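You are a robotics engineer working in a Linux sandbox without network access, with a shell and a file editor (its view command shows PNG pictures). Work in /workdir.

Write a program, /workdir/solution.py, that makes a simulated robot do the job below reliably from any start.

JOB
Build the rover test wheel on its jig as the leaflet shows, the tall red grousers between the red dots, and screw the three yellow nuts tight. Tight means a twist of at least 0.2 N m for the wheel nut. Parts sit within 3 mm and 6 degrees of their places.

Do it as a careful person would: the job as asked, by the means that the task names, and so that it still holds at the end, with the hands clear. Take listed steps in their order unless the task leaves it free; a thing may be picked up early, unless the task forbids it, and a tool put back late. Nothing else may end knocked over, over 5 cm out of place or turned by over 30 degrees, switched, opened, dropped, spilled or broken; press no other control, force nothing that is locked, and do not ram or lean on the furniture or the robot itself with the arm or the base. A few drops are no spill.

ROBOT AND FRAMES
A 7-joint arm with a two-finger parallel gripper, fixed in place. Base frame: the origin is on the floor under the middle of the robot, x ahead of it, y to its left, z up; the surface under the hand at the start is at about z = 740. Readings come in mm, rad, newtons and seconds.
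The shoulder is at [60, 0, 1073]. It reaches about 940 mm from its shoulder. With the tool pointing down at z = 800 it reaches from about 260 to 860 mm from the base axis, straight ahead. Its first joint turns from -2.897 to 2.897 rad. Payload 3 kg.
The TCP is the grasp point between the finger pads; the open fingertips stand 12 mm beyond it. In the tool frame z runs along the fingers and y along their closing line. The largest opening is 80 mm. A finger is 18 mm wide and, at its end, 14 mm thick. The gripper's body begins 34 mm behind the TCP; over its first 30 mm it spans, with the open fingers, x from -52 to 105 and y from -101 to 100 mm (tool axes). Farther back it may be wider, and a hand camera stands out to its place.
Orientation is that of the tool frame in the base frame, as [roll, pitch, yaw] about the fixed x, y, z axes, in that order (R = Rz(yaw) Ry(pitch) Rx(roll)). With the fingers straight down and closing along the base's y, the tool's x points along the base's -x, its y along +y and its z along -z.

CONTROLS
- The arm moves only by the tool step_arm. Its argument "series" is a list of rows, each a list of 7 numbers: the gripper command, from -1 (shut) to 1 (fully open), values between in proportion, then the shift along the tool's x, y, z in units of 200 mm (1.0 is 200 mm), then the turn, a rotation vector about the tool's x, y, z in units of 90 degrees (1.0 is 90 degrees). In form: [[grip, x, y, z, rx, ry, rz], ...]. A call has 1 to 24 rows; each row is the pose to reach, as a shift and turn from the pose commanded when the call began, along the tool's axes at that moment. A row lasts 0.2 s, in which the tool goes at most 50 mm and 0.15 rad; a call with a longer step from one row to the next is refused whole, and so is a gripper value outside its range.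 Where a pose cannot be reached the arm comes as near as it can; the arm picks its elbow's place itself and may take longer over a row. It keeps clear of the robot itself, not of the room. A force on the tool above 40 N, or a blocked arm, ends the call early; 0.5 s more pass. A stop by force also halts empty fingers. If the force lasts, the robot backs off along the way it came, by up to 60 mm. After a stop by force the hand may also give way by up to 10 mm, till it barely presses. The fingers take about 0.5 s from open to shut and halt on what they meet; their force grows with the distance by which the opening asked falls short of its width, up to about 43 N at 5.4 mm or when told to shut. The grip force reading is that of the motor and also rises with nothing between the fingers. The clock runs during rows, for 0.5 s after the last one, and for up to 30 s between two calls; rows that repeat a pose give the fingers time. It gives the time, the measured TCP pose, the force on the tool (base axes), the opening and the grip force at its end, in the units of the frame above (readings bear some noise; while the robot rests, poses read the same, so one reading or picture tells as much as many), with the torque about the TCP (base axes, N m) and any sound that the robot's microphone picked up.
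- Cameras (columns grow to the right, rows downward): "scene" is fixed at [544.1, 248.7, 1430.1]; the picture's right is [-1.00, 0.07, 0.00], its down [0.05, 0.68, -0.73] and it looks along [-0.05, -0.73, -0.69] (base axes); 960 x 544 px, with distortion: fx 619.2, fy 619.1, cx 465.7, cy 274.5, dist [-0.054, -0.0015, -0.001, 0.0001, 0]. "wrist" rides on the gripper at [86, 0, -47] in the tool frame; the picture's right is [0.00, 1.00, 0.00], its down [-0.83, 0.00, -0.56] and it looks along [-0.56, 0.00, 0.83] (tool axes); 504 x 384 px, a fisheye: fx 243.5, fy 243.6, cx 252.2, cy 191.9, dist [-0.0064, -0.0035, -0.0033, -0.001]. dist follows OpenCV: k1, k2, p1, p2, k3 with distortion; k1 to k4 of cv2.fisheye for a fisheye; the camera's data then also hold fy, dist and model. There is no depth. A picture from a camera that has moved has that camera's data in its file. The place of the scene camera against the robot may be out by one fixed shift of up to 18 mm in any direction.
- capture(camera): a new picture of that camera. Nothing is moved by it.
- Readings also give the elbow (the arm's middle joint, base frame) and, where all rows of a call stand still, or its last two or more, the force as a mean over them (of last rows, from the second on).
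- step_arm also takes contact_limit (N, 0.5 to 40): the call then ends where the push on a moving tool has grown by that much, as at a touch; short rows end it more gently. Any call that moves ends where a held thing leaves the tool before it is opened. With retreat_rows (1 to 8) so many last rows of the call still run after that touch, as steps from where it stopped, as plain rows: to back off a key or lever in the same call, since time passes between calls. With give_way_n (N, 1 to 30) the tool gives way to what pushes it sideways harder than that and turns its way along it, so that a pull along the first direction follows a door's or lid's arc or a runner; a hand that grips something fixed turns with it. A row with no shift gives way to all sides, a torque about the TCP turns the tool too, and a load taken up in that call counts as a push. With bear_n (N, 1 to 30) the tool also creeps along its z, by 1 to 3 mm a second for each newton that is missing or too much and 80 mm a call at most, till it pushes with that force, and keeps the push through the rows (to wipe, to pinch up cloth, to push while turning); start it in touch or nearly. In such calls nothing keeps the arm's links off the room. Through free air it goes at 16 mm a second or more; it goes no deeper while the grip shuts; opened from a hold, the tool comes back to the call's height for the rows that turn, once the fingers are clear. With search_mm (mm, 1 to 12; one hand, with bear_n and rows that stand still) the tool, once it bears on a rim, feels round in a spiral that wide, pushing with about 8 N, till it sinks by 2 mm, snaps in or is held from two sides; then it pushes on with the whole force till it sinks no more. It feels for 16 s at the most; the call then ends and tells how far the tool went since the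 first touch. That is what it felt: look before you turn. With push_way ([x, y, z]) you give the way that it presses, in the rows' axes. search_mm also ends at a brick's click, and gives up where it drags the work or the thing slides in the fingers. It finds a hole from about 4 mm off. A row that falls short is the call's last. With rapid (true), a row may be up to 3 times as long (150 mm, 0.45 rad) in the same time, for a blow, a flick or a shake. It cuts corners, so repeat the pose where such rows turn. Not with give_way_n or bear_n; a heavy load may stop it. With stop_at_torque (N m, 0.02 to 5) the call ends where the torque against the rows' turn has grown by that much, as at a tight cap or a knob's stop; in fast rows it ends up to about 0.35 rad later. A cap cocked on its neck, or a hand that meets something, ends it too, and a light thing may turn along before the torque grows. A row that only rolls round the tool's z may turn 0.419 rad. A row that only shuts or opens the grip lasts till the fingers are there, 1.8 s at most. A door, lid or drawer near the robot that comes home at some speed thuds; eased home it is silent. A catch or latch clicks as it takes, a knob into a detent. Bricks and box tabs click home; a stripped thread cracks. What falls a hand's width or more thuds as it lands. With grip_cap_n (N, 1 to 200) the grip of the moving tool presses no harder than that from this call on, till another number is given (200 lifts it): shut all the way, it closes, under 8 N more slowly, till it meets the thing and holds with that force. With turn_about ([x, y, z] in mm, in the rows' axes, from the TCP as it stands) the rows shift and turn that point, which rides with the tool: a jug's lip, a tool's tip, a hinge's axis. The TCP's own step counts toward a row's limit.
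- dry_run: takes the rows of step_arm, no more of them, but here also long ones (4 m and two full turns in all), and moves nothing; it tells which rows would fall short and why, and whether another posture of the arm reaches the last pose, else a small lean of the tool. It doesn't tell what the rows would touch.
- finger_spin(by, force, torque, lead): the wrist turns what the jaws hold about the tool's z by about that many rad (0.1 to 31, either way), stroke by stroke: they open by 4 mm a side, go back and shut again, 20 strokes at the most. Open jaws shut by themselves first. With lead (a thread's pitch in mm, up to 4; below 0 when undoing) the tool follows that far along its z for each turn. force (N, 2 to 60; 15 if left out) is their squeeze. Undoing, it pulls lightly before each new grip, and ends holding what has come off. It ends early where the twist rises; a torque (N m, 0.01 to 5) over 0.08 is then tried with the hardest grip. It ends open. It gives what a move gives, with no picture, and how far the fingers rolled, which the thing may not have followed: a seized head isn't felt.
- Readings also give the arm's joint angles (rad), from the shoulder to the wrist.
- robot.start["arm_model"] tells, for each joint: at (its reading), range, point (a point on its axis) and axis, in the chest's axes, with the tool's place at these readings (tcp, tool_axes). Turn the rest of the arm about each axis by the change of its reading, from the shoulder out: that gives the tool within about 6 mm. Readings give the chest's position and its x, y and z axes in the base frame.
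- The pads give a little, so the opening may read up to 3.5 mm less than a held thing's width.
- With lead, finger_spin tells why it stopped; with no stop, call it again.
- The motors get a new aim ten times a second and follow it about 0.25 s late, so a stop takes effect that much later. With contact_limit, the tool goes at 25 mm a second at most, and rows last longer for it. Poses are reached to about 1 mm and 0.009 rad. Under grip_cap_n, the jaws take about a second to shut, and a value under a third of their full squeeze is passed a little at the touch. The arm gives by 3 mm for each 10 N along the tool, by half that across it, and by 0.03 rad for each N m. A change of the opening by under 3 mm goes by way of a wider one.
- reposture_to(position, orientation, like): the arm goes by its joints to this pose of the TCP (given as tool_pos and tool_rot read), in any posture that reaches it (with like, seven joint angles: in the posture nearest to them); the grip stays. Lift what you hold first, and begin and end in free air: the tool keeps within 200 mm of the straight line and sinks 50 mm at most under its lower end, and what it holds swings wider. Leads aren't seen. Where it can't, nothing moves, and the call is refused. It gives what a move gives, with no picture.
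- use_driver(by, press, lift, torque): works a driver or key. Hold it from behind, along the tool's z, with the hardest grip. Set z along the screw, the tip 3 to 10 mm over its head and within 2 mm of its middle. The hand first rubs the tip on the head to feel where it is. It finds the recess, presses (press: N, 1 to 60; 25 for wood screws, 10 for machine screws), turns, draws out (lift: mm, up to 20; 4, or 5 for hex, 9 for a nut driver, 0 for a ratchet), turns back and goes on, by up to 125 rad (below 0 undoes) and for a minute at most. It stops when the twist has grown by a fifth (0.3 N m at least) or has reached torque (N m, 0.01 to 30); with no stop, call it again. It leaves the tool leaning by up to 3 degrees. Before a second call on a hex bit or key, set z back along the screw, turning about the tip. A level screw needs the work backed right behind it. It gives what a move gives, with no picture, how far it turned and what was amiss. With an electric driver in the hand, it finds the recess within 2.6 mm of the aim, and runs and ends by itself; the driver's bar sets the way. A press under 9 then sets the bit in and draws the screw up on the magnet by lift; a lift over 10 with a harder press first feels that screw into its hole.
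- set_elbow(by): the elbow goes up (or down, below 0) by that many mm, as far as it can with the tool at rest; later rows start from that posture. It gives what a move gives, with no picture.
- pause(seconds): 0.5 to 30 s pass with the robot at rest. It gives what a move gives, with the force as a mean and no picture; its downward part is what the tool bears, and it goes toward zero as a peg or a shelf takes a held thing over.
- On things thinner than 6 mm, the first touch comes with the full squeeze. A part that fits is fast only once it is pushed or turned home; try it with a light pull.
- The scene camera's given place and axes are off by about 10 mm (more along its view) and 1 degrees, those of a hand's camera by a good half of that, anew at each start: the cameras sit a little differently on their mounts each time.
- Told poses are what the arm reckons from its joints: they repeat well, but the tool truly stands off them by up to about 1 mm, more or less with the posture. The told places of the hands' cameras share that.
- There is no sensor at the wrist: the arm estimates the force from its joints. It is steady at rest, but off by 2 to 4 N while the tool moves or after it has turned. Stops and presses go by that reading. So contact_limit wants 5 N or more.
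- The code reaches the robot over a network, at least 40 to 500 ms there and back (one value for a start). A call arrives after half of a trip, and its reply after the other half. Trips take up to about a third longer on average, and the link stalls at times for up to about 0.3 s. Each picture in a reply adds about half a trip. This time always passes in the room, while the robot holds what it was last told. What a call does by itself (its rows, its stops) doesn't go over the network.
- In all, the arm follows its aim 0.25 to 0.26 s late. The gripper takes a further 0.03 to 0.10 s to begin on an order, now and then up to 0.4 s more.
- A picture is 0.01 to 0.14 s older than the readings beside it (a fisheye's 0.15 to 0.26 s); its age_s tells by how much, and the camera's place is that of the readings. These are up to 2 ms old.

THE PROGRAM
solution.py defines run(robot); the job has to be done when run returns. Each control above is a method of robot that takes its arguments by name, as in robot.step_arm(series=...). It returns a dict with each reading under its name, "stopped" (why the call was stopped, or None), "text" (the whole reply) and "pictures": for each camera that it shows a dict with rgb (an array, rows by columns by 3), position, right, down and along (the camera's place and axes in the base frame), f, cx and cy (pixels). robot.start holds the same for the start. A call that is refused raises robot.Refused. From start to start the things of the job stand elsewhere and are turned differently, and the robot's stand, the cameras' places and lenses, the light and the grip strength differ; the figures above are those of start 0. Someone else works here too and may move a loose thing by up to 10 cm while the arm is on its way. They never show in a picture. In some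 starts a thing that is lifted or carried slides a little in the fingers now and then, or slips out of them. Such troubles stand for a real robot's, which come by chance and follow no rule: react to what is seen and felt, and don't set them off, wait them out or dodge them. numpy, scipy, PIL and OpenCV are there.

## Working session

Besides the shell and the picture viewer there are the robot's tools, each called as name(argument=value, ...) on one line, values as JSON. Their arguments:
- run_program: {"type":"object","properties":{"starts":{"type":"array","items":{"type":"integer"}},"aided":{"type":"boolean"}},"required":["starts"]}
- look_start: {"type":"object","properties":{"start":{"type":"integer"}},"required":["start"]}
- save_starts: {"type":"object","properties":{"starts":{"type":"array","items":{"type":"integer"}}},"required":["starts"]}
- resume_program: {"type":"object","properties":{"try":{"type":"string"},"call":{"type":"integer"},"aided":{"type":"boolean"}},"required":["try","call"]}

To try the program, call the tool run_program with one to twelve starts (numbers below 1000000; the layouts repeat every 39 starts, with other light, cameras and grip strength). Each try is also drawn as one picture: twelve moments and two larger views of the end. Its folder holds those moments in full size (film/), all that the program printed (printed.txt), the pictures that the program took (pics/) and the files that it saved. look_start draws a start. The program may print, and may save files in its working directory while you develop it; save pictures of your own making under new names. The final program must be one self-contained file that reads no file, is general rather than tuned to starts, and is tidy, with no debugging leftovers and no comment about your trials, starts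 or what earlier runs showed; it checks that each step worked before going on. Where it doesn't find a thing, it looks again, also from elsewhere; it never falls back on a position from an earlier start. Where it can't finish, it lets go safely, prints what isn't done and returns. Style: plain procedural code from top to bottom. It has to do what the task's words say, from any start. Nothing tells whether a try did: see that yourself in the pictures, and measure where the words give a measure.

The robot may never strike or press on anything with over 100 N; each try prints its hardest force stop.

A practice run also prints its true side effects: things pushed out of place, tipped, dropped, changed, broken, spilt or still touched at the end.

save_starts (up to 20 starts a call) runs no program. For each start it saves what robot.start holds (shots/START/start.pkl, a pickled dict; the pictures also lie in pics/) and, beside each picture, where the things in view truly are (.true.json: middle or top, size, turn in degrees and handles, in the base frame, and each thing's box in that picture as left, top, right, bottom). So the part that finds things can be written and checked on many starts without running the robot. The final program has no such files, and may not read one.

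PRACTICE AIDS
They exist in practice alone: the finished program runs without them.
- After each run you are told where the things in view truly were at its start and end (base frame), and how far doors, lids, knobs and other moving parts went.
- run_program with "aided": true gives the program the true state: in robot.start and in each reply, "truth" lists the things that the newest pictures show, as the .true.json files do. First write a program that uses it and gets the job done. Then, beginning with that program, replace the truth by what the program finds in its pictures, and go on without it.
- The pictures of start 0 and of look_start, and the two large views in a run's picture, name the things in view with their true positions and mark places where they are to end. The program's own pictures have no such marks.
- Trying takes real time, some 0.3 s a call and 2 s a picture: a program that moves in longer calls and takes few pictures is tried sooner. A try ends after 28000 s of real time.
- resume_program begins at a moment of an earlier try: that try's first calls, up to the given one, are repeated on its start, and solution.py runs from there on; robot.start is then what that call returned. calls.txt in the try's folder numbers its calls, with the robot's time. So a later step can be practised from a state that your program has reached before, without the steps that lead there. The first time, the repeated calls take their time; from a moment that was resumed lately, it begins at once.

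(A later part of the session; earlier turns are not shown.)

```bash
cd /workdir && cat src/70_handling.py src/75_nuts.py src/80_run.py
```

```text
# ---------------------------------------------------------------- handling the parts
# state["held"] is the thing in the fingers, state["hold"] its pose in the tool frame,
# state["width"] its width there and state["loose"] the opening that frees it.

def way_to(goal):
    """Poses from here to the goal, all within reach; a grouser is led round the wheel, not over it."""
    way = [state["aim"], goal]
    if is_near(*way, 60, 20):
        return way
    berth = 100 if state["held"] and state["held"]["kind"] in LENGTH else 0
    for _ in range(3):
        for k in range(len(way) - 1, 0, -1):
            pose = tool_from((tool_numbers(way[k - 1]) + tool_numbers(way[k])) / 2)
            outward = (pose - jig_pose())[:2, 3]
            way.insert(k, shifted(pose, *unit(outward) * max(0, berth - norm(outward))))
    return [way[0]] + [drawn_in(pose, 715) for pose in way[1:-1]] + [goal]


def travel(goal):
    """Goes up, across and down to the pose, no higher than it takes to clear all that is known."""
    held = state["held"]
    maps = height_maps(all_but(held))
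    way = way_to(goal)
    top = max(TABLE + 75, state["aim"][2, 3], goal[2, 3])
    for pose in path_through(way, 12):
        top = max(top, pose[2, 3] + rise_of(pose, max(state["opening"], state["grip"]), maps, (12, 12)) + 8)
        if held:
            load = apply(pose @ state["hold"], MODELS[held["kind"]]["skin"][::7])
            top = max(top, pose[2, 3] + depth_in(maps[12], load) + 12)
    way = [shifted(pose, z=top - pose[2, 3]) for pose in way]
    return move(way[0], *way, goal, stride=35, turn=0.148, rest=1)


def straighten_arm():
    """Brings the elbow back up when it has swung far to one side."""
    if abs(state["joints"][2]) > 0.7:
        numbers = tool_numbers(state["aim"]) * [1, 1, 0, 0, 0, 0, 1, 0.7] + [0, 0, TABLE + 230, 0, 0, 0, 0, 0]
        travel(drawn_in(tool_from(numbers), 650))
        reposture(state["aim"])


def forget(thing):
    """Strikes off a thing that is no longer where it was, so that it is looked for there."""
    state["things"], state["lost"] = all_but(thing), middle_of(thing["kind"], thing["pose"])
    note("LOST", desc(thing))  #D


def confirm(thing, views):
    """Fits a loose thing anew where it was last seen, and forgets it if the last view shows that it is gone.
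    Tells whether it is still there."""
    kind, others, eye = thing["kind"], all_but(thing), views[-1]["camera"][:3, 3]
    if len(visible_edges(kind, thing["pose"], eye, others)[0]) < 0.55 * len(visible_edges(kind, thing["pose"], eye)[0]):
        note("HIDDEN")  #D
        return True
    stayed = fit(kind, thing["pose"], views, spread(1, 1, 0.3, 0.1, 0.1, 1.5), others, effort=0)
    moved = fit_resting(kind, thing["pose"], views, others)
    found = moved if moved["quality"] > 1.2 * stayed["quality"] or MODELS[kind]["marks"] else stayed
    last = fit(kind, found["pose"], views[-1:], spread(0.3, 0.3, 0.3, 0, 0, 0), others, effort=0)
    note("confirm", desc(found), np.round([stayed["quality"], moved["quality"], last["quality"]], 2), deg(step_between(thing["pose"], found["pose"]))[[0, 1, 2, 5]], deg(step_between(stayed["pose"], moved["pose"]))[[0, 1, 2, 5]])  #D
    if last["quality"] < FAINT:
        forget(thing)
        return False
    thing["pose"] = found["pose"]
    return True


def pick_up(thing, tool, width, opening):
    """Takes a loose thing by the planned grip, with two looks on the way down. Tells whether it is held."""
    planned, hold = thing["pose"], inv(tool) @ thing["pose"]
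    state.update(grip=opening, misses=state["misses"] + 1)
    if not travel(shifted(tool, z=75)):
        return False
    lies_flat = thing["kind"] in LENGTH and abs(planned[2, 1]) > 0.9
    views = []
    for height, stride in ((28, 5), (-2, 2) if lies_flat else (0, 4)):
        views.append(look())
        if not confirm(thing, views) or not is_near(thing["pose"], planned, 8, 8):
            return False
        tool = thing["pose"] @ inv(hold)
        ease_to(shifted(tool, z=height), 7, stride)
    note("at grip", deg(step_between(tool, state["tool"])))  #D
    if is_near(state["tool"], tool, 3.5, 3):
        set_grip(0)
        if abs(state["opening"] - width + 0.6) < 1.7:
            x, _, z = step_between(state["tool"], tool)[:3]
            state.update(held=thing, width=width, loose=opening, hold=shifted(hold, x, 0, z), misses=0)
            return True
        set_grip(opening)
    forget(thing)
    return False


def is_holding():
    return state["opening"] > state["width"] / 3


def gauge_hold(view):
    """Measures how the held thing sits in the fingers: as it was taken, slid down, askew, tilted or dangling."""
    kind, tool = state["held"]["kind"], view["tool"]
    plumb = tool @ frame(pitch=np.degrees(np.arctan2(-tool[2, 0], -tool[2, 2])))
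    guesses = ((spread(0.8, 0.5, 0.8, 0.7, 1.5, 0.7), 0, 1.7), (spread(0.8, 0.5, 12, 0.7, 3, 0.7), 200, 1.4),
               (spread(3, 0.5, 3, 1, 2, 20), 200, 1.1), (spread(7, 0.5, 10, 1, 20, 1), 300, 1.0),
               (spread(15, 0.5, 25, 1, 45, 1), 1500, 0.85))
    fits = [(fit(kind, tool @ state["hold"], [view], reach, pivot=plumb, effort=effort), odds)
            for reach, effort, odds in guesses]
    found = max(fits, key=lambda pair: pair[0]["quality"] * pair[1])[0]
    note("hold", *["%s%.2f %s" % ("*" * (f is found), f["quality"], deg(f["step"])[[0, 1, 2, 4]].round(1)) for f, _ in fits])  #D
    state["hold"] = inv(tool) @ found["pose"]


def let_go():
    """Opens the fingers; a thing that has left them before is lost."""
    thing, state["held"] = state["held"], None
    thing["pose"] = state["tool"] @ state["hold"]
    if not is_holding():
        forget(thing)
    set_grip(state["loose"])


def refit_rim(view):
    """The rim has a little play on the studs."""
    rim = things_of("rim")[0]
    found = fit("rim", rim["pose"], [view], spread(0.5, 0.5, 0.1, 0.05, 0.05, 0.7), all_but(rim), effort=0)
    note("rim", "%.2f" % found["quality"], deg(found["step"])[[0, 1, 5]])  #D
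    if found["quality"] > FOUND:
        rim["pose"] = found["pose"]


def feel_for_hole():
    reply = send(np.zeros((2, 6)), bear_n=5, search_mm=3, push_way=(-state["aim"][2, :3]).tolist())
    return "sank" in (reply["stopped"] or "")


def push_in(tool, depth, rise):
    """Lowers the held part from over its seat, where the hand would have the pose tool, till it is
    rise over it. Where it meets an edge, it feels for the hole. Tells whether it went in."""
    def height():
        return state["tool"][2, 3] - tool[2, 3]

    enough = max(rise + 3, depth / 2)
    ease_to(shifted(tool, z=depth + 4), 8)
    note("over", deg(step_between(shifted(tool, z=depth + 4), state["tool"])), "rise %.1f" % rise)  #D
    is_free = is_holding() and ease_to(shifted(tool, z=max(depth - 8, rise)), 7)
    for _ in range(3):
        if not is_holding() or not is_free and (height() < enough or not feel_for_hole()) or height() < rise + 1.5:
            break
        is_free = move(shifted(state["aim"], z=rise - height()), stride=5, contact_limit=14)
    note("in", (state["tool"] - tool)[:3, 3].round(2))  #D
    return height() < enough and norm((state["tool"] - tool)[:2, 3]) < 6


def insert():
    """Brings the held part to its seat, as far down as the hand can go with it. Tells whether it went in."""
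    thing, kind = state["held"], state["held"]["kind"]
    maps = height_maps(all_but(thing))
    seat = plan_put(kind, state["hold"], state["loose"], seats_for(kind), maps, slack=3)[1]
    for _ in range(4):
        if seat is None or not travel(shifted(seat @ inv(state["hold"]), z=DEPTH[kind] + 16)):
            break
        view = look()
        if not is_holding():
            break
        gauge_hold(view)
        if kind in LENGTH:
            thing["pose"] = state["tool"] @ state["hold"]
            refit_rim(view)
            seat = seat_near(kind, seat)
        tool = seat @ inv(state["hold"])
        if is_near(state["aim"], shifted(tool, z=DEPTH[kind] + 16), 9, 4):
            if push_in(tool, DEPTH[kind], max(THREAD * (kind == "nut"), rise_of(tool, state["loose"], maps))):
                return True
            note("BLOCKED")  #D
            state["lost"] = seat[:3, 3]
            ease_to(shifted(state["tool"], z=tool[2, 3] + DEPTH[kind] + 6 - state["tool"][2, 3]), 30)
    return False


def set_down(choices):
    """Puts the held thing down in a pose from the first list of choices that serves, else right where it is."""
    thing = state["held"]
    maps = height_maps(all_but(thing))
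    for goals in choices:
        goal = plan_put(thing["kind"], state["hold"], state["loose"], goals, maps, slack=3)[1] if is_holding() else None
        if goal is not None and travel(shifted(goal @ inv(state["hold"]), z=25)):
            gauge_hold(look())
            tool = goal @ inv(state["hold"])
            if strain_of(tool, 8) < np.inf:
                ease_to(shifted(tool, z=max(rise_of(tool, state["loose"], maps) - 2, -1.5)), 6, 2)
                let_go()
                thing["pose"] = goal
                return
    if is_holding():
        ease_to(shifted(state["aim"], z=TABLE - state["aim"][2, 3]), 6, 2)
    let_go()


def lift_hand():
    move(shifted(state["aim"], z=50), stride=15)


def snatch(thing):
    """Takes hold of a thing anyhow and leaves it on the open table, to be looked at afresh.
    Tells whether there was a way to try."""
    maps = height_maps(all_but(thing))
    grip, state["misses"] = plan_snatch(thing, maps), 0
    if not grip:
        return False
    tool, outside, state["grip"] = grip
    note("DRAG")  #D
    if travel(outside):
        ease_to(tool, 7, 3)
        state.update(held=thing, width=3, loose=state["grip"], hold=inv(state["tool"]) @ thing["pose"])
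        set_grip(0)
        ease_to(outside, 25)
        set_down(places_for(thing, [thing["pose"]], maps))
        forget(thing)
        lift_hand()
    return True


def drag(thing):
    """Draws a thing that can't be gripped where it is along under a fingertip, to be looked at afresh.
    Tells whether there was a way to try."""
    touch, state["misses"] = plan_drag(thing, height_maps(all_but(thing))), 0
    if not touch:
        return False
    tool, outside, state["grip"], shift = touch
    note("DRAG2")  #D
    if travel(outside):
        if ease_to(tool, 7, 3):
            ease_to(shifted(tool, z=-8), 5, 1)
            pressing = shifted(tool, z=state["tool"][2, 3] - tool[2, 3] - 2.5)
            move(pressing, shifted(pressing, *shift), stride=4, contact_limit=20)
        ease_to(shifted(state["tool"], z=8), 25)
        ease_to(shifted(state["aim"], *(outside - tool)[:3, 3]), 12)
        thing["pose"] = shifted(thing["pose"], *shift)
        forget(thing)
    return True
# ---------------------------------------------------------------- screwing

def roll(angle, lead=0.0):
    """Turns the hand about its own axis. Tells whether nothing stopped it."""
    turns = np.radians(np.linspace(0, angle, int(abs(angle) / 23) + 2)[1:])
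    return not send([np.r_[0, 0, lead * turn / (2 * np.pi), 0, 0, turn] for turn in turns])["stopped"]


def over_nut(seat, height, twist):
    """Tool pose in line with a stud, to grip a nut that stands at that height over its seat."""
    return frame(*seat[:3, 3], yaw=azimuth_of(seat[:3, 3]) + WRIST_MIDDLE + twist) @ frame(z=height + 28) @ DOWN


def takes_torque(torque, turns):
    """Turns the nut between the fingers, with the hardest grip. Tells whether its twist rose to the torque."""
    reply = record(state["robot"].finger_spin(by=2 * np.pi * turns, force=60, torque=torque, lead=PITCH))
    return "rose to the torque" in (reply["stopped"] or "")


def screw_down(seat, height):
    """Runs a nut down from that height with the wrist, in a grip too light to strain the thread,
    and then tightens it. Tells whether it took the torque."""
    state["grip"] = 38.0
    if not travel(over_nut(seat, height + 20, 135)) or not ease_to(over_nut(seat, height, 135), 12):
        return False
    for _ in range(round(height / PITCH * 360 / 270)):
        set_grip(22)
        is_running = state["opening"] > 23 and roll(270, PITCH)
        set_grip(34)
        if not is_running or not roll(-270):
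            return False
    is_tight = takes_torque(TORQUE, 1.3) or takes_torque(TIGHT, 0.5)
    set_grip(38)
    return is_tight
# ---------------------------------------------------------------- the job

def look_at(point, *stands):
    """Views of a point; each stand is the turn, distance and lean of one view."""
    views = []
    for stand in stands:
        pose = view_pose(point, *stand)
        state["grip"] = 80.0
        if state["things"]:
            travel(shifted(pose, z=max(0, rise_of(pose, 80, height_maps(state["things"]), (12, 12)) + 10)))
        else:
            move(pose, rest=1)
        views.append(look())
    return views


def look_round(point, distance):
    """Three views of a point, from where the wheel doesn't hide it."""
    toward = angle_of(jig_pose()[:3, 3] - point) - azimuth_of(point)
    turns = sorted((toward - 85, toward, toward + 85), key=lambda turn: wrap(turn - WRIST_MIDDLE))
    if tool_numbers(state["aim"])[7] > wrap(turns[1] - WRIST_MIDDLE):
        turns.reverse()
    return look_at(point, *[(turn, distance) for turn in turns])


def find_jig():
    """Finds the jig, first where the scene camera suggests it and then round that camera's aim,
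    and calibrates the hand camera on it. Returns the views, or none if there is no jig."""
    scene = make_view(state["robot"].start["pictures"]["scene"], 80)
    guesses = [spot_jig(scene, aim_point(scene), 500)["pose"][:3, 3]]
    guesses += [SHOULDER + 570 * heading(azimuth_of(aim_point(scene)) + angle) for angle in (0, 30, -30)]
    for guess, radius in zip(guesses, (120, 200, 200, 200)):
        unfold(view_pose(np.r_[guess[:2], TABLE], 0, 340))
        views = [look()]
        sight = spot_jig(views[0], guess, radius)
        note("sight", desc(sight))  #D
        if sight["quality"] > FOUND:
            centre = np.r_[sight["pose"][:2, 3], TABLE + 30]
            views += look_at(centre, (-85, 220), (0, 200, 20), (90, 220), (175, 250))
            jig = calibrate(views, centre)
            note(desc(jig))  #D
            if jig["quality"] > SURE:
                state["things"] = [dict(kind="jig", pose=jig["pose"], seat=None)]
                return views
            state["mount"] = np.zeros(6)
    return []


def find_parts(views):
    """Finds the things round the jig, and the ground that they stand on, where parts may be put down."""
    centre = jig_pose()[:3, 3]
    search("leaflet", views, centre, 400)
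    views = views + look_at(sweep("board", np.eye(4), views, centre, 400, 1)[0][:3, 3], (90, 240), (20, 260))
    for kind in ("leaflet", "rim", "keeper", "flange", "board"):
        search(kind, views, centre, 400)
    search_clips(views)
    search("nut", views, centre, 400)
    for kind in COUNT:
        hunt(kind, all_places())
    feet = np.vstack([apply(thing["pose"], MODELS[thing["kind"]]["hull"]) for thing in state["things"]])
    state["ground"] = cv2.convexHull(feet[feet[:, 2] < TABLE + 10, :2].astype(np.float32))


def all_places():
    """Middles of patches that cover the top of the wheel and the table round the jig;
    first comes the place where something was lost, if any, and then the patches nearest to it."""
    jig = jig_pose()[:3, 3]
    near = ((200, 120), (200, 240), (200, 180), (200, 60), (200, 300), (110, 0))
    far = ((400, 135), (400, 100), (400, 225), (400, 260))
    near, far = ([jig + radius * heading(azimuth_of(jig) + angle) for radius, angle in ring] for ring in (near, far))
    near.append(jig + [0, 0, 103])
    if state["lost"] is None:
        return near + far
    lost = np.r_[state["lost"][:2], TABLE]
    return sorted([lost] + near, key=lambda place: norm(place - lost)) + far


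def hunt(kind, places):
    """Looks about these places for the missing things of a kind, and takes a closer look at what may be one."""
    likely = seats_for(kind) + [clip["pose"] for clip in things_of("clip") if kind in LENGTH]
    size = MODELS[kind]["size"]
    for place in places:
        if not missing(kind):
            return
        leads = scour(kind, look_round(place, 240), place, 150 if place[2] < TABLE + 60 else 70, likely)
        note("leads", [desc(lead) for lead in leads[:3]])  #D
        spots, fits = [], []
        for lead in leads:
            spot = middle_of(kind, lead["pose"])
            if missing(kind) and len(spots) < 3 and is_new(lead, FAINT) and all(norm(spot - s) > size for s in spots):
                spots.append(spot)
                fits += scour(kind, look_round(spot, 110 + 1.5 * size), spot, 20, likely + [lead["pose"]])[:1]
                note("close", desc(fits[-1]), "pitch %.0f" % np.degrees(np.arcsin(-fits[-1]["pose"][2, 0])))  #D
                add_best(kind, [found for found in fits if found["quality"] > SURE])
        add_best(kind, fits)


def height_over(seat, thing, views):
    """Fits a part on the wheel, and tells how far it stands over its seat."""
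    kind, half = thing["kind"], DEPTH[thing["kind"]] / 2
    home = fit(kind, seat, views, spread(0.7, 0.7, 0.7, 0.3, 0.3, 1.5), all_but(thing), effort=0)
    high = fit(kind, shifted(seat, z=half), views, spread(0.7, 0.7, half, 2, 2, 2), all_but(thing))
    found = high if high["quality"] > 1.1 * home["quality"] else home
    height = (middle_of(kind, found["pose"]) - middle_of(kind, seat))[2]
    note("seated?", kind, "home %.2f" % home["quality"], deg(home["step"])[:3], "high %.2f" % high["quality"], deg(step_between(seat, high["pose"])), "-> %.1f mm" % height)  #D
    thing["pose"] = found["pose"]
    note("strict", "%.2f" % scrutinised(found)["quality"])  #D
    return height if scrutinised(found)["quality"] > FOUND else np.inf


def check_seat(thing, views):
    """Looks, if need be from more sides, whether a part has reached its seat, or a nut its thread."""
    kind, thing["seat"] = thing["kind"], None
    seat, limit = seat_near(kind, thing["pose"]), 2 + THREAD * (kind == "nut")
    height = height_over(seat, thing, views)
    if height > limit:
        height = height_over(seat, thing, look_round(seat[:3, 3], 190))
    if height < limit:
        thing.update(seat=seat, height=max(height, 0.0), pose=seat if kind in LENGTH else thing["pose"])


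def fasten(nut):
    """Screws a nut that is on its stud down and tight, and looks whether it is down."""
    for _ in range(3):
        took_torque = screw_down(nut["seat"], nut["height"])
        lift_hand()
        check_seat(nut, [look()])
        nut["tight"] = took_torque and not is_loose(nut) and nut["height"] < 2
        if nut["tight"] or is_loose(nut):
            return


def advance(thing):
    """One go at putting a loose part on the wheel, or, where no grip serves for that, at standing
    or laying it on a better place. Tells whether there was a way to try."""
    kind, origin = thing["kind"], thing["pose"]
    if misfit(kind, origin, seat_near(kind, origin))[0] < THREAD + 2:
        check_seat(thing, look_round(origin[:3, 3], 170))
        if not is_loose(thing):
            return True
    maps = height_maps(all_but(thing))
    choices = [seats_for(kind)] + places_for(thing, MODELS[kind]["rests"][:4], maps)
    for rank, goals in enumerate(choices):
        grip = plan_pick(thing, goals, maps)
        if grip:
            break
    else:
        return False
    if rank > 1:
        state["cramped"].append(middle_of(kind, origin))
    if not pick_up(thing, *grip):
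        lift_hand()
    elif rank == 0 and insert():
        let_go()
        lift_hand()
        check_seat(thing, [look()])
    else:
        set_down(choices[max(rank, 1):] + [[origin]])
        lift_hand()
    return True


def build(kind):
    """Puts all parts of a kind on the wheel, fallen ones first. Tells whether they all sit."""
    for _ in range(COUNT[kind] + 25):
        if state["lost"] is not None or not any(map(is_loose, things_of(kind))):
            hunt(kind, all_places())
            state["lost"] = None
        loose = sorted(filter(is_loose, things_of(kind)),
                       key=lambda thing: norm((thing["pose"] - jig_pose())[:3, 3]) + 500 * abs(thing["pose"][2, 2]))
        note("=====", [desc(thing) for thing in loose[:1]])  #D
        straighten_arm()
        ways = (advance, snatch, drag) if state["misses"] < 3 else (snatch, drag, advance)
        if not any(way(thing) for way in ways for thing in loose):
            break
        for thing in loose:
            if kind == "nut" and not is_loose(thing):
                fasten(thing)
    return count_done(kind) == COUNT[kind]


def count_done(kind):
    return sum(not is_loose(thing) and thing.get("tight", True) for thing in things_of(kind))


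def run(robot):
    mounted = told_camera(robot.start["pictures"]["wrist"]) @ inv(CAMERA)
    state.update(robot=robot, grip=80.0, mount=np.zeros(6), camera_shift=mounted[:3, 3] - robot.start["tool_pos"],
                 things=[], held=None, lost=None, cramped=[], misses=0)
    record(robot.start)
    views = find_jig()
    if not views:
        print("Not done: the jig was not found, so nothing is built.")
        return
    find_parts(views)
    for kind in COUNT:
        if not build(kind):
            break
    for nut in things_of("nut"):
        if not is_loose(nut):
            fasten(nut)
    look_at(jig_pose()[:3, 3] + [0, 0, 70], (WRIST_MIDDLE, 240, 20))
    for kind in COUNT:
        if count_done(kind) < COUNT[kind]:
            print(f"Not done: {COUNT[kind] - count_done(kind)} of {COUNT[kind]} {NAMES[kind]}")
    if all(count_done(kind) == COUNT[kind] for kind in COUNT):
        print("The wheel is built and its three nuts are tight.")
```

```bash
cd /workdir && cat dev/L.sh dev/B.sh dev/debug.py; dev/L.sh 029_start20 425 485 220
```

```text
#!/bin/bash
# L.sh run from to
awk -v a=$2 -v b=$3 '{n=substr($1,2)+0; if(n>=a&&n<=b)print}' /workdir/runs/$1/log.txt | sed -E 's/^\[([0-9]+) [0-9.]+ [0-9]+\]/\1/; s/ q \[[^]]*\]//; s/  */ /g; s/stopped in row ([0-9]+): the force on the tool changed by as much as was asked[^{]*/TOUCH r\1 /; s/, / /g' | cut -c1-${4:-200}
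#!/bin/bash
for d in /workdir/runs/$1_*; do s=$(basename $d); echo "== $s $(tail -1 $d/log.txt | cut -d']' -f1)"; python3 /workdir/dev/S.py $s | grep -vE "^[0-9]+ nut\[[^]]*\] t0 P -?[0-9] \[[^]]*\] (sank )?seat0...\/[4-6].. ok$|^[0-9]+ - ok$|^[0-9]+ [a-z]+\[[^]]*\] t0 P -?[0-9] \[[^]]*\] sank ok$" | cut -c1-${2:-300}; done


import time as _time
np.set_printoptions(precision=2, suppress=True, linewidth=250)
_DBG = dict(t=0.0, n=0, t0=_time.time())
_SKIP = ('t', 'tool_pos', 'tool_rot', 'contact_force', 'torque', 'opening', 'grasp_force', 'stopped', 'text', 'pictures',
         'truth', 'joint angles', 'elbow', 'chest position', 'chest axes', 'mean force', 'arm_model',
         "joints allow a turn about the tool's z of")


def note(*a):
    with open('log.txt', 'a') as f:
        print('[%d %.1f %.0f]' % (_DBG['n'], _DBG['t'], _time.time() - _DBG['t0']), *a, file=f)


def desc(t):
    if t is None:
        return 'None'
    p = t['pose']
    return '%s %s yaw %.1f tilt %.1f q %.2f' % (t['kind'], middle_of(t['kind'], p).round(2), angle_of(p[:, 0]), tilt_of(p), t.get('quality', 0))


def deg(step):
    return np.r_[step[:3], np.degrees(step[3:])].round(2)


def note_reply(r):
    if 'arm_model' not in r:
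        _DBG['n'] += 1
    _DBG['t'] = r['t']
    assert _time.time() - _DBG['t0'] < 4500, 'practice time cap'
    note('    .', r['tool_pos'], 'F', r['contact_force'], 'op', r['opening'], r['grasp_force'], 'q', np.round(r['joint angles'], 1), (r['stopped'] or '')[:160],
         {k: v for k, v in r.items() if k not in _SKIP and not k.startswith('stopped')} or '')


def note_view(r):
    import pickle
    _DBG['n'] += 1
    with open('views.pkl', 'ab') as f:
        pickle.dump(dict(n=_DBG['n'], truth=r.get('truth'), **{k: x for k, x in state.items() if k != 'robot'}), f)
    seen = _DBG.setdefault('truth', [])
    first = _DBG['n'] < 4
    for t in r.get('truth') or []:
        if not any(o['name'] == t['name'] and norm(np.subtract(o['centre'], t['centre'])) < 1.9 and abs(o['tilt'] - t['tilt']) < 3 for o in seen):
            seen.append(t)
            if not first:
                note('  TRUE', t['name'], t['centre'], 'yaw', t['yaw'], 'tilt', t['tilt'], 'in tool', apply(inv(state['tool']), np.array(t['centre']))[0].round(1))
425 TRUE wheel nut [668.0 315.0 874.0] yaw 96.0 tilt 0 in tool [-0.1 0. 12.7]
425 hold *0.66 [ 0.1 0.3 -0.1 1.2] 0.66 [ 0.1 0.3 -0.1 1.3] 0.65 [ 0. 0.2 -0.1 1.2] 0.66 [ 0.2 0.3 -0.2 1.3] 0.66 [ 0.2 0.3 -0.2 1.3]
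426 . [669.0 315.3 874.5] F [-0.9 -1.4 1.5] op 24.5 28.5 
426 over [-0.48 0.24 0.26 -0.12 0.17 0.04] rise 6.0
427 . [668.2 314.9 864.1] F [-0.4 1.1 -0.6] op 24.5 28.2 TOUCH r4 
427 in [-0.27 -0.29 6.35]
428 . [668.2 314.9 864.1] F [-0.2 0.5 -0.3] op 38.5 0.1 
429 . [668.0 315.0 914.1] F [-2.6 0.0 -1.8] op 38.5 0.0 
430 . [668.2 315.2 914.1] F [-2.2 0.3 -1.0] op 38.5 0.1 
431 TRUE wheel nut [669.0 315.0 851.0] yaw 94.0 tilt 0 in tool [ 0.2 -0. 63.1]
431 seated? nut home 0.32 [ 1.55 -0.49 1.2 ] high 0.53 [ 0.11 0.09 5.57 -0.88 -1.67 0.1 ] -> 5.6 mm
431 strict 0.53
432 . [669.1 315.2 914.4] F [2.5 0.1 0.9] op 38.5 0.0 
433 . [669.3 315.0 885.5] F [0.9 3.9 2.6] op 38.5 0.0 
434 . [668.7 315.8 865.7] F [0.3 -2.2 -0.4] op 38.5 0.2 
435 . [669.4 315.3 866.0] F [0.6 -4.5 -0.5] op 25.2 10.7 
436 . [669.0 315.2 865.5] F [1.4 -6.0 -4.9] op 24.5 9.2 
437 . [668.4 315.8 865.6] F [-1.6 -3.3 -6.1] op 33.6 0.0 
438 . [668.8 315.4 865.3] F [0.3 -2.6 -0.4] op 33.6 0.0 
439 . [668.8 315.1 865.2] F [1.4 -3.7 -0.1] op 24.5 8.5 
440 . [669.0 315.1 865.0] F [0.5 -4.2 -5.3] op 24.5 8.3 
441 . [668.2 315.9 865.1] F [-0.1 -2.4 -5.1] op 33.6 0.1 
442 . [668.1 316.1 864.9] F [2.3 -2.8 -2.0] op 33.6 0.0 
443 . [668.9 315.2 864.7] F [3.6 -5.4 -1.3] op 24.5 8.2 
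444 . [669.0 314.9 863.9] F [0.2 -6.3 -2.4] op 24.5 8.6 
445 . [668.7 315.9 864.2] F [0.0 -3.6 -3.6] op 33.6 0.1 
446 . [668.0 316.6 863.4] F [-0.7 -3.4 -1.6] op 33.6 0.1 
447 . [668.9 315.2 863.5] F [1.0 -6.7 -3.4] op 24.5 8.6 
448 . [668.9 315.1 863.1] F [2.1 -5.9 -3.3] op 24.5 8.6 
449 . [668.4 315.7 863.0] F [0.0 -4.3 -2.7] op 33.6 0.0 
450 . [668.2 316.0 862.9] F [-0.9 -3.0 -0.7] op 33.6 0.1 
451 . [668.9 315.2 863.4] F [0.3 -6.3 -0.2] op 24.5 8.3 
452 . [668.8 315.2 862.5] F [-1.2 -6.3 -4.5] op 24.5 8.2 
453 . [668.4 315.9 862.4] F [-2.9 -3.8 -6.1] op 33.6 0.0 
454 . [668.2 316.4 861.9] F [0.3 -3.1 -0.5] op 33.6 0.1 
455 . [668.7 314.9 862.2] F [2.0 -5.1 0.0] op 24.5 8.6 
456 . [669.1 315.0 861.4] F [-0.1 -5.4 -4.0] op 24.5 8.1 
457 . [668.5 315.7 861.5] F [-0.2 -3.7 -5.5] op 33.6 0.1 
458 . [668.6 315.5 861.2] F [-0.3 -2.8 -1.0] op 33.6 0.1 
459 . [669.0 314.9 861.3] F [0.8 -4.6 -0.9] op 24.5 8.4 
460 . [669.1 314.8 860.8] F [1.0 -7.4 -4.1] op 24.5 8.3 
461 . [668.4 315.9 860.9] F [-0.2 -4.9 -3.6] op 33.6 0.0 
462 . [669.6 316.1 860.3] F [0.2 -4.8 -1.3] op 33.6 0.0 
463 . [667.9 313.8 861.7] F [-3.3 -3.5 -4.2] op 38.1 0.1 {'fingers rolled': 6.493 'strokes': 9}
464 . [667.9 313.9 861.7] F [-0.2 -3.5 -5.5] op 24.1 27.8 the arm has no room for the strokes {'fingers rolled': 0.017 'strokes': 4}
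465 . [667.9 313.8 861.7] F [-1.2 -2.6 -5.0] op 38.1 0.1 
466 . [667.9 313.7 861.7] F [-1.4 -2.6 -5.1] op 38.1 0.0 {'out of reach approached as far as the arm can': 'row 1 (row 1: joint 7 at its end (1 is at the shoulder); short by 13.0 mm and 0.0 rad)'}
467 . [667.9 313.8 861.7] F [-1.8 -3.0 -5.1] op 38.1 0.1 
468 TRUE wheel nut [669.0 315.0 845.0] yaw 64.0 tilt 0 in tool [ 1.5 0.1 16.7]
468 seated? nut home 0.54 [ 0.01 -0.04 0.23] high 0.61 [ 0.35 0.52 0.42 1.19 -0.61 -0.13] -> 0.4 mm
468 strict 0.61
469 . [667.9 313.7 861.7] F [-2.0 -2.5 -5.0] op 38.1 0.0 {'out of reach approached as far as the arm can': 'row 1 (row 1: joint 7 at its end (1 is at the shoulder); short by 19.0 mm and 0.0 rad)'}
470 . [667.9 313.8 861.7] F [-2.1 -2.6 -4.7] op 38.1 0.1 {'out of reach approached as far as the arm can': 'row 1 (row 1: joint 7 at its end (1 is at the shoulder); short by 13.0 mm and 0.0 rad)'}
471 . [667.9 313.7 861.7] F [-1.8 -2.7 -5.0] op 38.1 0.2 
472 seated? nut home 0.56 [ 0.02 -0.09 0.23] high 0.62 [ 0.35 0.46 0.42 1.13 -0.62 -0.03] -> 0.4 mm
472 strict 0.62
473 . [667.9 313.7 861.7] F [-2.6 -3.2 -5.1] op 38.1 0.2 {'out of reach approached as far as the arm can': 'row 1 (row 1: joint 7 at its end (1 is at the shoulder); short by 19.0 mm and 0.0 rad)'}
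474 . [667.9 313.8 861.7] F [-2.4 -3.8 -4.9] op 38.1 0.1 {'out of reach approached as far as the arm can': 'row 1 (row 1: joint 7 at its end (1 is at the shoulder); short by 13.0 mm and 0.0 rad)'}
475 . [667.9 313.7 861.7] F [-2.5 -4.0 -5.0] op 38.1 0.0 
476 seated? nut home 0.55 [ 0.03 -0.08 0.25] high 0.62 [ 0.37 0.5 0.42 1.19 -0.64 -0.13] -> 0.4 mm
476 strict 0.62
476 ===== ['nut [466.45 84.97 758.88] yaw -0.0 tilt 0.0 q 0.00']
477 . [667.9 313.7 861.7] F [-2.3 -4.1 -4.9] op 38.1 0.2 {'out of reach approached as far as the arm can': 'row 1 (row 1: joint 7 at its end (1 is at the shoulder); short by 27.0 mm and 0.0 rad)'}
478 . [676.1 300.0 855.4] F [1.5 -5.7 -4.6] op 38.1 0.0 the force on the tool passed its limit at 55 N (the readings are from after the stop); the commanded pose is now the measured one {'stops so far': '1 the hardest at
478 plan nut [466.45 84.97 758.88] yaw -0.0 tilt 0.0 q 0.00 cost -0.0 [ 25. 38. 0. -135. 340.]
479 . [467.2 84.7 846.6] F [-1.4 -4.0 -3.9] op 38.1 0.0 {'stops so far': '1 the hardest at 55 N'}
480 . [467.3 84.8 846.6] F [-1.3 -3.4 -3.4] op 38.1 0.1 {'stops so far': '1 the hardest at 55 N'}
481 confirm nut [466.42 86.35 758.91] yaw 0.0 tilt 0.0 q 0.52 [0.52 0.52 0.53] [-0.03 1.37 0.03 0.01] [-0.04 0.17 0.07 -0.01]
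482 . [466.7 86.0 800.3] F [1.0 -0.2 -0.8] op 38.1 0.0 {'stops so far': '1 the hardest at 55 N'}
483 . [466.7 86.0 800.3] F [1.1 -0.1 -0.5] op 38.1 0.1 {'stops so far': '1 the hardest at 55 N'}
484 confirm nut [466.41 86.29 759.12] yaw -0.0 tilt 0.0 q 0.55 [0.55 0.55 0.54] [-0.01 -0.05 0.21 -0.03] [ 0.01 -0.01 -0. 0.03]
485 . [466.9 86.0 772.2] F [-0.1 -0.2 0.1] op 38.1 0.0 {'stops so far': '1 the hardest at 55 N'}
485 at grip [-0.41 0.4 0.12 -0.31 -0.41 -0.22]
```

```bash
cd /workdir && grep -E "^\[(432|433|436|438|460|462|463|464|465|466|477|478|479) " runs/029_start20/log.txt | cut -c1-600; grep -n -E "^ *(463|464|466|477|478)\b" runs/029_start20/calls.txt | cut -c1-400; grep -h "no room for the strokes" runs/*/log.txt | wc -l; grep -l "no room for the strokes" runs/*/log.txt; grep -h "fingers rolled" runs/027*/log.txt | sed -E 's/.* q (\[[^]]*\]) /\1 /' | cut -c1-200
```

```text
[432 857.1 1040]     . [669.1, 315.2, 914.4] F [2.5, 0.1, 0.9] op 38.5 0.0 q [ 0.1  0.6  0.5  1.6 -0.3  0.9 -1.5]  
[433 860.5 1042]     . [669.3, 315.0, 885.5] F [0.9, 3.9, 2.6] op 38.5 0.0 q [-0.1  0.8  0.7  1.6 -0.6  1.  -2.9]  
[436 866.3 1049]     . [669.0, 315.2, 865.5] F [1.4, -6.0, -4.9] op 24.5 9.2 q [ 0.6  0.7 -0.2  1.7  0.1  0.8  1.4]  
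[438 870.8 1053]     . [668.8, 315.4, 865.3] F [0.3, -2.6, -0.4] op 33.6 0.0 q [-0.1  0.8  0.7  1.6 -0.6  0.9 -2.9]  
[460 916.1 1114]     . [669.1, 314.8, 860.8] F [1.0, -7.4, -4.1] op 24.5 8.3 q [ 0.6  0.7 -0.2  1.7  0.1  0.8  1.4]  
[462 920.1 1117]     . [669.6, 316.1, 860.3] F [0.2, -4.8, -1.3] op 33.6 0.0 q [-0.1  0.8  0.7  1.6 -0.6  0.9 -2.9]  
[463 980.3 1234]     . [667.9, 313.8, 861.7] F [-3.3, -3.5, -4.2] op 38.1 0.1 q [ 1.4  1.4 -1.4  1.6  1.4  1.4  2.1]  {'fingers rolled': 6.493, 'strokes': 9}
[464 1005.8 1283]     . [667.9, 313.9, 861.7] F [-0.2, -3.5, -5.5] op 24.1 27.8 q [ 1.4  1.4 -1.4  1.6  1.4  1.4  2.1] the arm has no room for the strokes {'fingers rolled': 0.017, 'strokes': 4}
[465 1006.8 1285]     . [667.9, 313.8, 861.7] F [-1.2, -2.6, -5.0] op 38.1 0.1 q [ 1.4  1.4 -1.4  1.6  1.4  1.4  2.1]  
[466 1007.6 1285]     . [667.9, 313.7, 861.7] F [-1.4, -2.6, -5.1] op 38.1 0.0 q [ 1.4  1.4 -1.4  1.6  1.4  1.4  2.1]  {'out of reach, approached as far as the arm can': 'row 1 (row 1: joint 7 at its end (1 is at the shoulder); short by 13.0 mm and 0.0 rad)'}
[477 1015.6 1294]     . [667.9, 313.7, 861.7] F [-2.3, -4.1, -4.9] op 38.1 0.2 q [ 1.4  1.4 -1.4  1.6  1.4  1.4  2.1]  {'out of reach, approached as far as the arm can': 'row 1 (row 1: joint 7 at its end (1 is at the shoulder); short by 27.0 mm and 0.0 rad)'}
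[478 1018.2 1300]     . [676.1, 300.0, 855.4] F [1.5, -5.7, -4.6] op 38.1 0.0 q [ 1.3  1.3 -1.3  1.5  1.3  1.4  1.5] the force on the tool passed its limit at 55 N (the readings are from after the stop); the commanded pose is now the measured one {'stops so far': '1, the hardest at 55 N'}
[478 1018.2 1302] plan nut [466.45  84.97 758.88] yaw -0.0 tilt 0.0 q 0.00 cost -0.0 [  25.   38.    0. -135.  340.]
[479 1023.4 1306]     . [467.2, 84.7, 846.6] F [-1.4, -4.0, -3.9] op 38.1 0.0 q [ 1.8  1.1 -1.4  2.6  1.4  1.1  0.6]  {'stops so far': '1, the hardest at 55 N'}
463:463 844.2 s step_arm
464:464 844.4 s capture
466:466 848.3 s step_arm
477:477 870.8 s step_arm
478:478 871.8 s step_arm
1
runs/029_start20/log.txt
[ 1.2  0.8 -0.7  1.6  0.6  0.9 -1.8] the twist at the wrist rose to the torque asked for {'fingers rolled': 7.487, 'strokes': 8}
[ 1.   0.6 -0.4  1.9  0.3  0.7  1.3] the twist at the wrist rose to the torque asked for {'fingers rolled': 5.079, 'strokes': 3}
[ 0.5  0.6  0.1  1.9 -0.1  0.7 -0.6] the twist at the wrist rose to the torque asked for {'fingers rolled': 5.463, 'strokes': 4}
[ 0.8  0.6 -0.2  1.9  0.2  0.7  1.7]  {'fingers rolled': 8.168, 'strokes': 3}
[ 0.5  0.6  0.1  1.9 -0.1  0.7  0.1] the twist at the wrist rose to the torque asked for {'fingers rolled': 0.297, 'strokes': 2}
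[ 0.1  0.7  0.7  1.9 -0.5  0.8 -2.8] the twist at the wrist rose to the torque asked for {'fingers rolled': 0.017, 'strokes': 2}
[ 0.1  0.8  0.6  1.6 -0.5  0.9 -2.7] the twist at the wrist rose to the torque asked for {'fingers rolled': 0.192, 'strokes': 2}
[ 1.7  0.5 -0.1  1.9  0.1  0.7  1.2] the twist at the wrist rose to the torque asked for {'fingers rolled': 4.59, 'strokes': 3}
[ 1.   0.6  0.6  1.9 -0.5  0.8 -2.8] the twist at the wrist rose to the torque asked for {'fingers rolled': 0.716, 'strokes': 2}
[ 1.   0.8  0.7  1.7 -0.6  0.9 -3.1] the twist at the wrist rose to the torque asked for {'fingers rolled': 0.646, 'strokes': 2}
[ 1.5  0.5  0.1  1.9 -0.1  0.7 -2.7] the twist at the wrist rose to the torque asked for {'fingers rolled': 0.297, 'strokes': 2}
[ 1.4  0.5  0.1  1.9 -0.1  0.7 -3. ] the twist at the wrist rose to the torque asked for {'fingers rolled': 0.035, 'strokes': 2}
[ 1.5  0.6  0.1  1.7 -0.1  0.8 -2.7] the twist at the wrist rose to the torque asked for {'fingers rolled': 0.349, 'strokes': 2}
[ 1.7  0.6 -0.1  1.7  0.1  0.8  0.9] the twist at the wrist rose to the torque asked for {'fingers rolled': 4.59, 'strokes': 3}
[ 1.7  0.5  0.   1.9 -0.   0.7  1. ] the twist at the wrist rose to the torque asked for {'fingers rolled': 4.451, 'strokes': 3}
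[ 1.2  0.6  0.4  1.9 -0.3  0.7 -2.9] the twist at the wrist rose to the torque asked for {'fingers rolled': 0.716, 'strokes': 2}
[ 1.6  0.5  0.1  1.9 -0.1  0.7  2.1]  {'fingers rolled': 8.168, 'strokes': 5}
[ 1.1  0.6  0.7  1.9 -0.5  0.8 -0.6] the twist at the wrist rose to the torque asked for {'fingers rolled': 0.035, 'strokes': 2}
[ 0.9  0.9  0.9  1.7 -0.8  1.  -2.6] the twist at the wrist rose to the torque asked for {'fingers rolled': 0.017, 'strokes': 2}
[ 0.8  0.8  1.   1.9 -0.8  0.9 -2.6] the twist at the wrist rose to the torque asked for {'fingers rolled': 0.035, 'strokes': 2}
[-0.6  0.6  0.6  2.  -0.5  0.7 -3.1] the twist at the wrist rose to the torque asked for {'fingers rolled': 0.471, 'strokes': 2}
[-0.9  0.5  0.8  2.1 -0.6  0.7 -3. ] the twist at the wrist rose to the torque asked for {'fingers rolled': 0.716, 'strokes': 2}
[-0.1  0.4  0.1  2.2 -0.1  0.6 -2. ] the twist at the wrist rose to the torque asked for {'fingers rolled': 0.977, 'strokes': 2}
[-0.3  0.4  0.2  2.2 -0.1  0.6 -2.8] the twist at the wrist rose to the torque asked for {'fingers rolled': 0.262, 'strokes': 2}
[-0.3  0.5  0.2  2.  -0.2  0.7 -3. ] the twist at the wrist rose to the torque asked for {'fingers rolled': 0.017, 'strokes': 2}
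[-0.3  0.4  0.2  2.2 -0.2  0.6 -2.9] the twist at the wrist rose to the torque asked for {'fingers rolled': 0.017, 'strokes': 2}
[-0.   0.4  0.2  2.1 -0.1  0.6 -3.3] the twist at the wrist rose to the torque asked for {'fingers rolled': 0.716, 'strokes': 2}
[ 0.1  0.5 -0.   2.   0.   0.7 -0.8] the twist at the wrist rose to the torque asked for {'fingers rolled': 5.463, 'strokes': 4}
[-0.1  0.4  0.2  2.2 -0.1  0.6 -2.6] the twist at the wrist rose to the torque asked for {'fingers rolled': 0.367, 'strokes': 2}
[-0.1  0.4  0.3  2.2 -0.2  0.6 -3. ] the twist at the wrist rose to the torque asked for {'fingers rolled': 0.017, 'strokes': 2}
[-0.1  0.5  0.2  2.  -0.1  0.7 -2.6] the twist at the wrist rose to the torque asked for {'fingers rolled': 0.367, 'strokes': 2}
[-0.2  0.4  0.3  2.2 -0.2  0.6 -3. ] the twist at the wrist rose to the torque asked for {'fingers rolled': 0.017, 'strokes': 2}
[ 1.   0.7 -0.2  1.7  0.1  0.8  1.7]  {'fingers rolled': 8.168, 'strokes': 3}
[ 0.6  0.7  0.2  1.7 -0.1  0.8  0. ] the twist at the wrist rose to the torque asked for {'fingers rolled': 0.192, 'strokes': 2}
[ 1.   0.5 -0.1  1.9  0.1  0.7  1.7]  {'fingers rolled': 8.168, 'strokes': 3}
[ 1.1  0.5 -0.2  1.9  0.2  0.7  2. ] the twist at the wrist rose to the torque asked for {'fingers rolled': 0.297, 'strokes': 2}
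[ 1.   0.5 -0.2  1.9  0.2  0.7  1.7]  {'fingers rolled': 8.168, 'strokes': 3}
[ 1.   0.5 -0.3  1.9  0.2  0.7  2. ] the twist at the wrist rose to the torque asked for {'fingers rolled': 0.297, 'strokes': 2}
[ 1.   0.7 -0.2  1.7  0.2  0.8  1.7]  {'fingers rolled': 8.168, 'strokes': 3}
[ 0.7  0.6  0.1  1.7 -0.1  0.8  0.1] the twist at the wrist rose to the torque asked for {'fingers rolled': 0.314, 'strokes': 2}
[ 0.4  0.6  0.4  1.9 -0.3  0.7 -1.1]  {'fingers rolled': 8.168, 'strokes': 6}
[ 0.4  0.6  0.3  1.9 -0.3  0.7 -0.7] the twist at the wrist rose to the torque asked for {'fingers rolled': 0.384, 'strokes': 2}
[ 0.8  0.5  0.1  1.9 -0.1  0.7  0.8]  {'fingers rolled': 8.168, 'strokes': 5}
[ 0.9  0.5 -0.1  1.9  0.1  0.7  0.7]  {'fingers rolled': 3.142, 'strokes': 4}
[ 0.8  0.5  0.1  1.9 -0.1  0.7  0.8]  {'fingers rolled': 8.168, 'strokes': 6}
[ 1.   0.5 -0.1  1.9  0.1  0.7  1.8] the twist at the wrist rose to the torque asked for {'fingers rolled': 1.047, 'strokes': 4}
[ 0.4  0.5 -0.3  2.   0.2  0.7  1.1] the twist at the wrist rose to the torque asked for {'fingers rolled': 4.59, 'strokes': 3}
[ 0.2  0.4 -0.1  2.2  0.   0.6 -0.7] the twist at the wrist rose to the torque asked for {'fingers rolled': 5.463, 'strokes': 4}
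[-0.2  0.4  0.2  2.2 -0.1  0.6 -3.4] the twist at the wrist rose to the torque asked for {'fingers rolled': 0.646, 'strokes': 2}
[-0.1  0.4  0.2  2.1 -0.2  0.6 -3. ] the twist at the wrist rose to the torque asked for {'fingers rolled': 0.017, 'strokes': 2}
[-0.1  0.5  0.2  2.  -0.1  0.7 -2.8] the twist at the wrist rose to the torque asked for {'fingers rolled': 0.017, 'strokes': 2}
[-0.2  0.4  0.2  2.2 -0.1  0.6 -3. ] the twist at the wrist rose to the torque asked for {'fingers rolled': 0.14, 'strokes': 2}
[ 0.9  1.   0.7  1.3 -0.6  1.1 -2.3] the twist at the wrist rose to the torque asked for {'fingers rolled': 0.367, 'strokes': 2}
[ 1.4  0.7 -0.   1.6  0.   0.8  1.1] the twist at the wrist rose to the torque asked for {'fingers rolled': 4.59, 'strokes': 3}
[ 1.   0.8  0.3  1.6 -0.3  0.9 -0.4] the twist at the wrist rose to the torque asked for {'fingers rolled': 5.306, 'strokes': 4}
[ 0.9  1.   0.7  1.3 -0.7  1.1 -2.8] the twist at the wrist rose to the torque asked for {'fingers rolled': 0.017, 'strokes': 2}
[ 0.7  0.9  0.7  1.5 -0.7  1.  -2.8] the twist at the wrist rose to the torque asked for {'fingers rolled': 0.017, 'strokes': 2}
[ 0.8  0.9  0.7  1.6 -0.7  1.  -2.7] the twist at the wrist rose to the torque asked for {'fingers rolled': 0.035, 'strokes': 2}
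[ 1.1  0.8  0.6  1.7 -0.6  0.9 -3.1] the twist at the wrist rose to the torque asked for {'fingers rolled': 0.733, 'strokes': 2}
[ 1.7  0.5  0.   1.9 -0.   0.7  1. ] the twist at the wrist rose to the torque asked for {'fingers rolled': 4.468, 'strokes': 3}
[ 1.1  0.6  0.6  1.9 -0.4  0.8 -2.3] the twist at the wrist rose to the torque asked for {'fingers rolled': 0.367, 'strokes': 2}
[ 1.1  0.7  0.7  1.9 -0.5  0.8 -2.7] the twist at the wrist rose to the torque asked for {'fingers rolled': 0.017, 'strokes': 2}
[ 1.2  0.8  0.6  1.7 -0.5  0.9 -2.5] the twist at the wrist rose to the torque asked for {'fingers rolled': 0.262, 'strokes': 2}
[ 1.   0.6  0.7  1.9 -0.6  0.8 -2.7] the twist at the wrist rose to the torque asked for {'fingers rolled': 0.017, 'strokes': 2}
[ 1.2  0.7  0.2  1.7 -0.2  0.8 -2.8] the twist at the wrist rose to the torque asked for {'fingers rolled': 0.838, 'strokes': 2}
[ 1.7  0.5 -0.3  1.9  0.2  0.7  0.9] the twist at the wrist rose to the torque asked for {'fingers rolled': 4.59, 'strokes': 3}
[ 1.   0.6  0.4  1.9 -0.3  0.7 -2.4] the twist at the wrist rose to the torque asked for {'fingers rolled': 0.367, 'strokes': 2}
[ 1.   0.7  0.4  1.7 -0.4  0.8 -2.7] the twist at the wrist rose to the torque asked for {'fingers rolled': 0.017, 'strokes': 2}
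[ 0.9  0.6  0.5  1.9 -0.4  0.8 -2.8] the twist at the wrist rose to the torque asked for {'fingers rolled': 0.017, 'strokes': 2}
[ 0.9  0.6  0.5  1.9 -0.4  0.8 -2.9] the twist at the wrist rose to the torque asked for {'fingers rolled': 0.035, 'strokes': 2}
```

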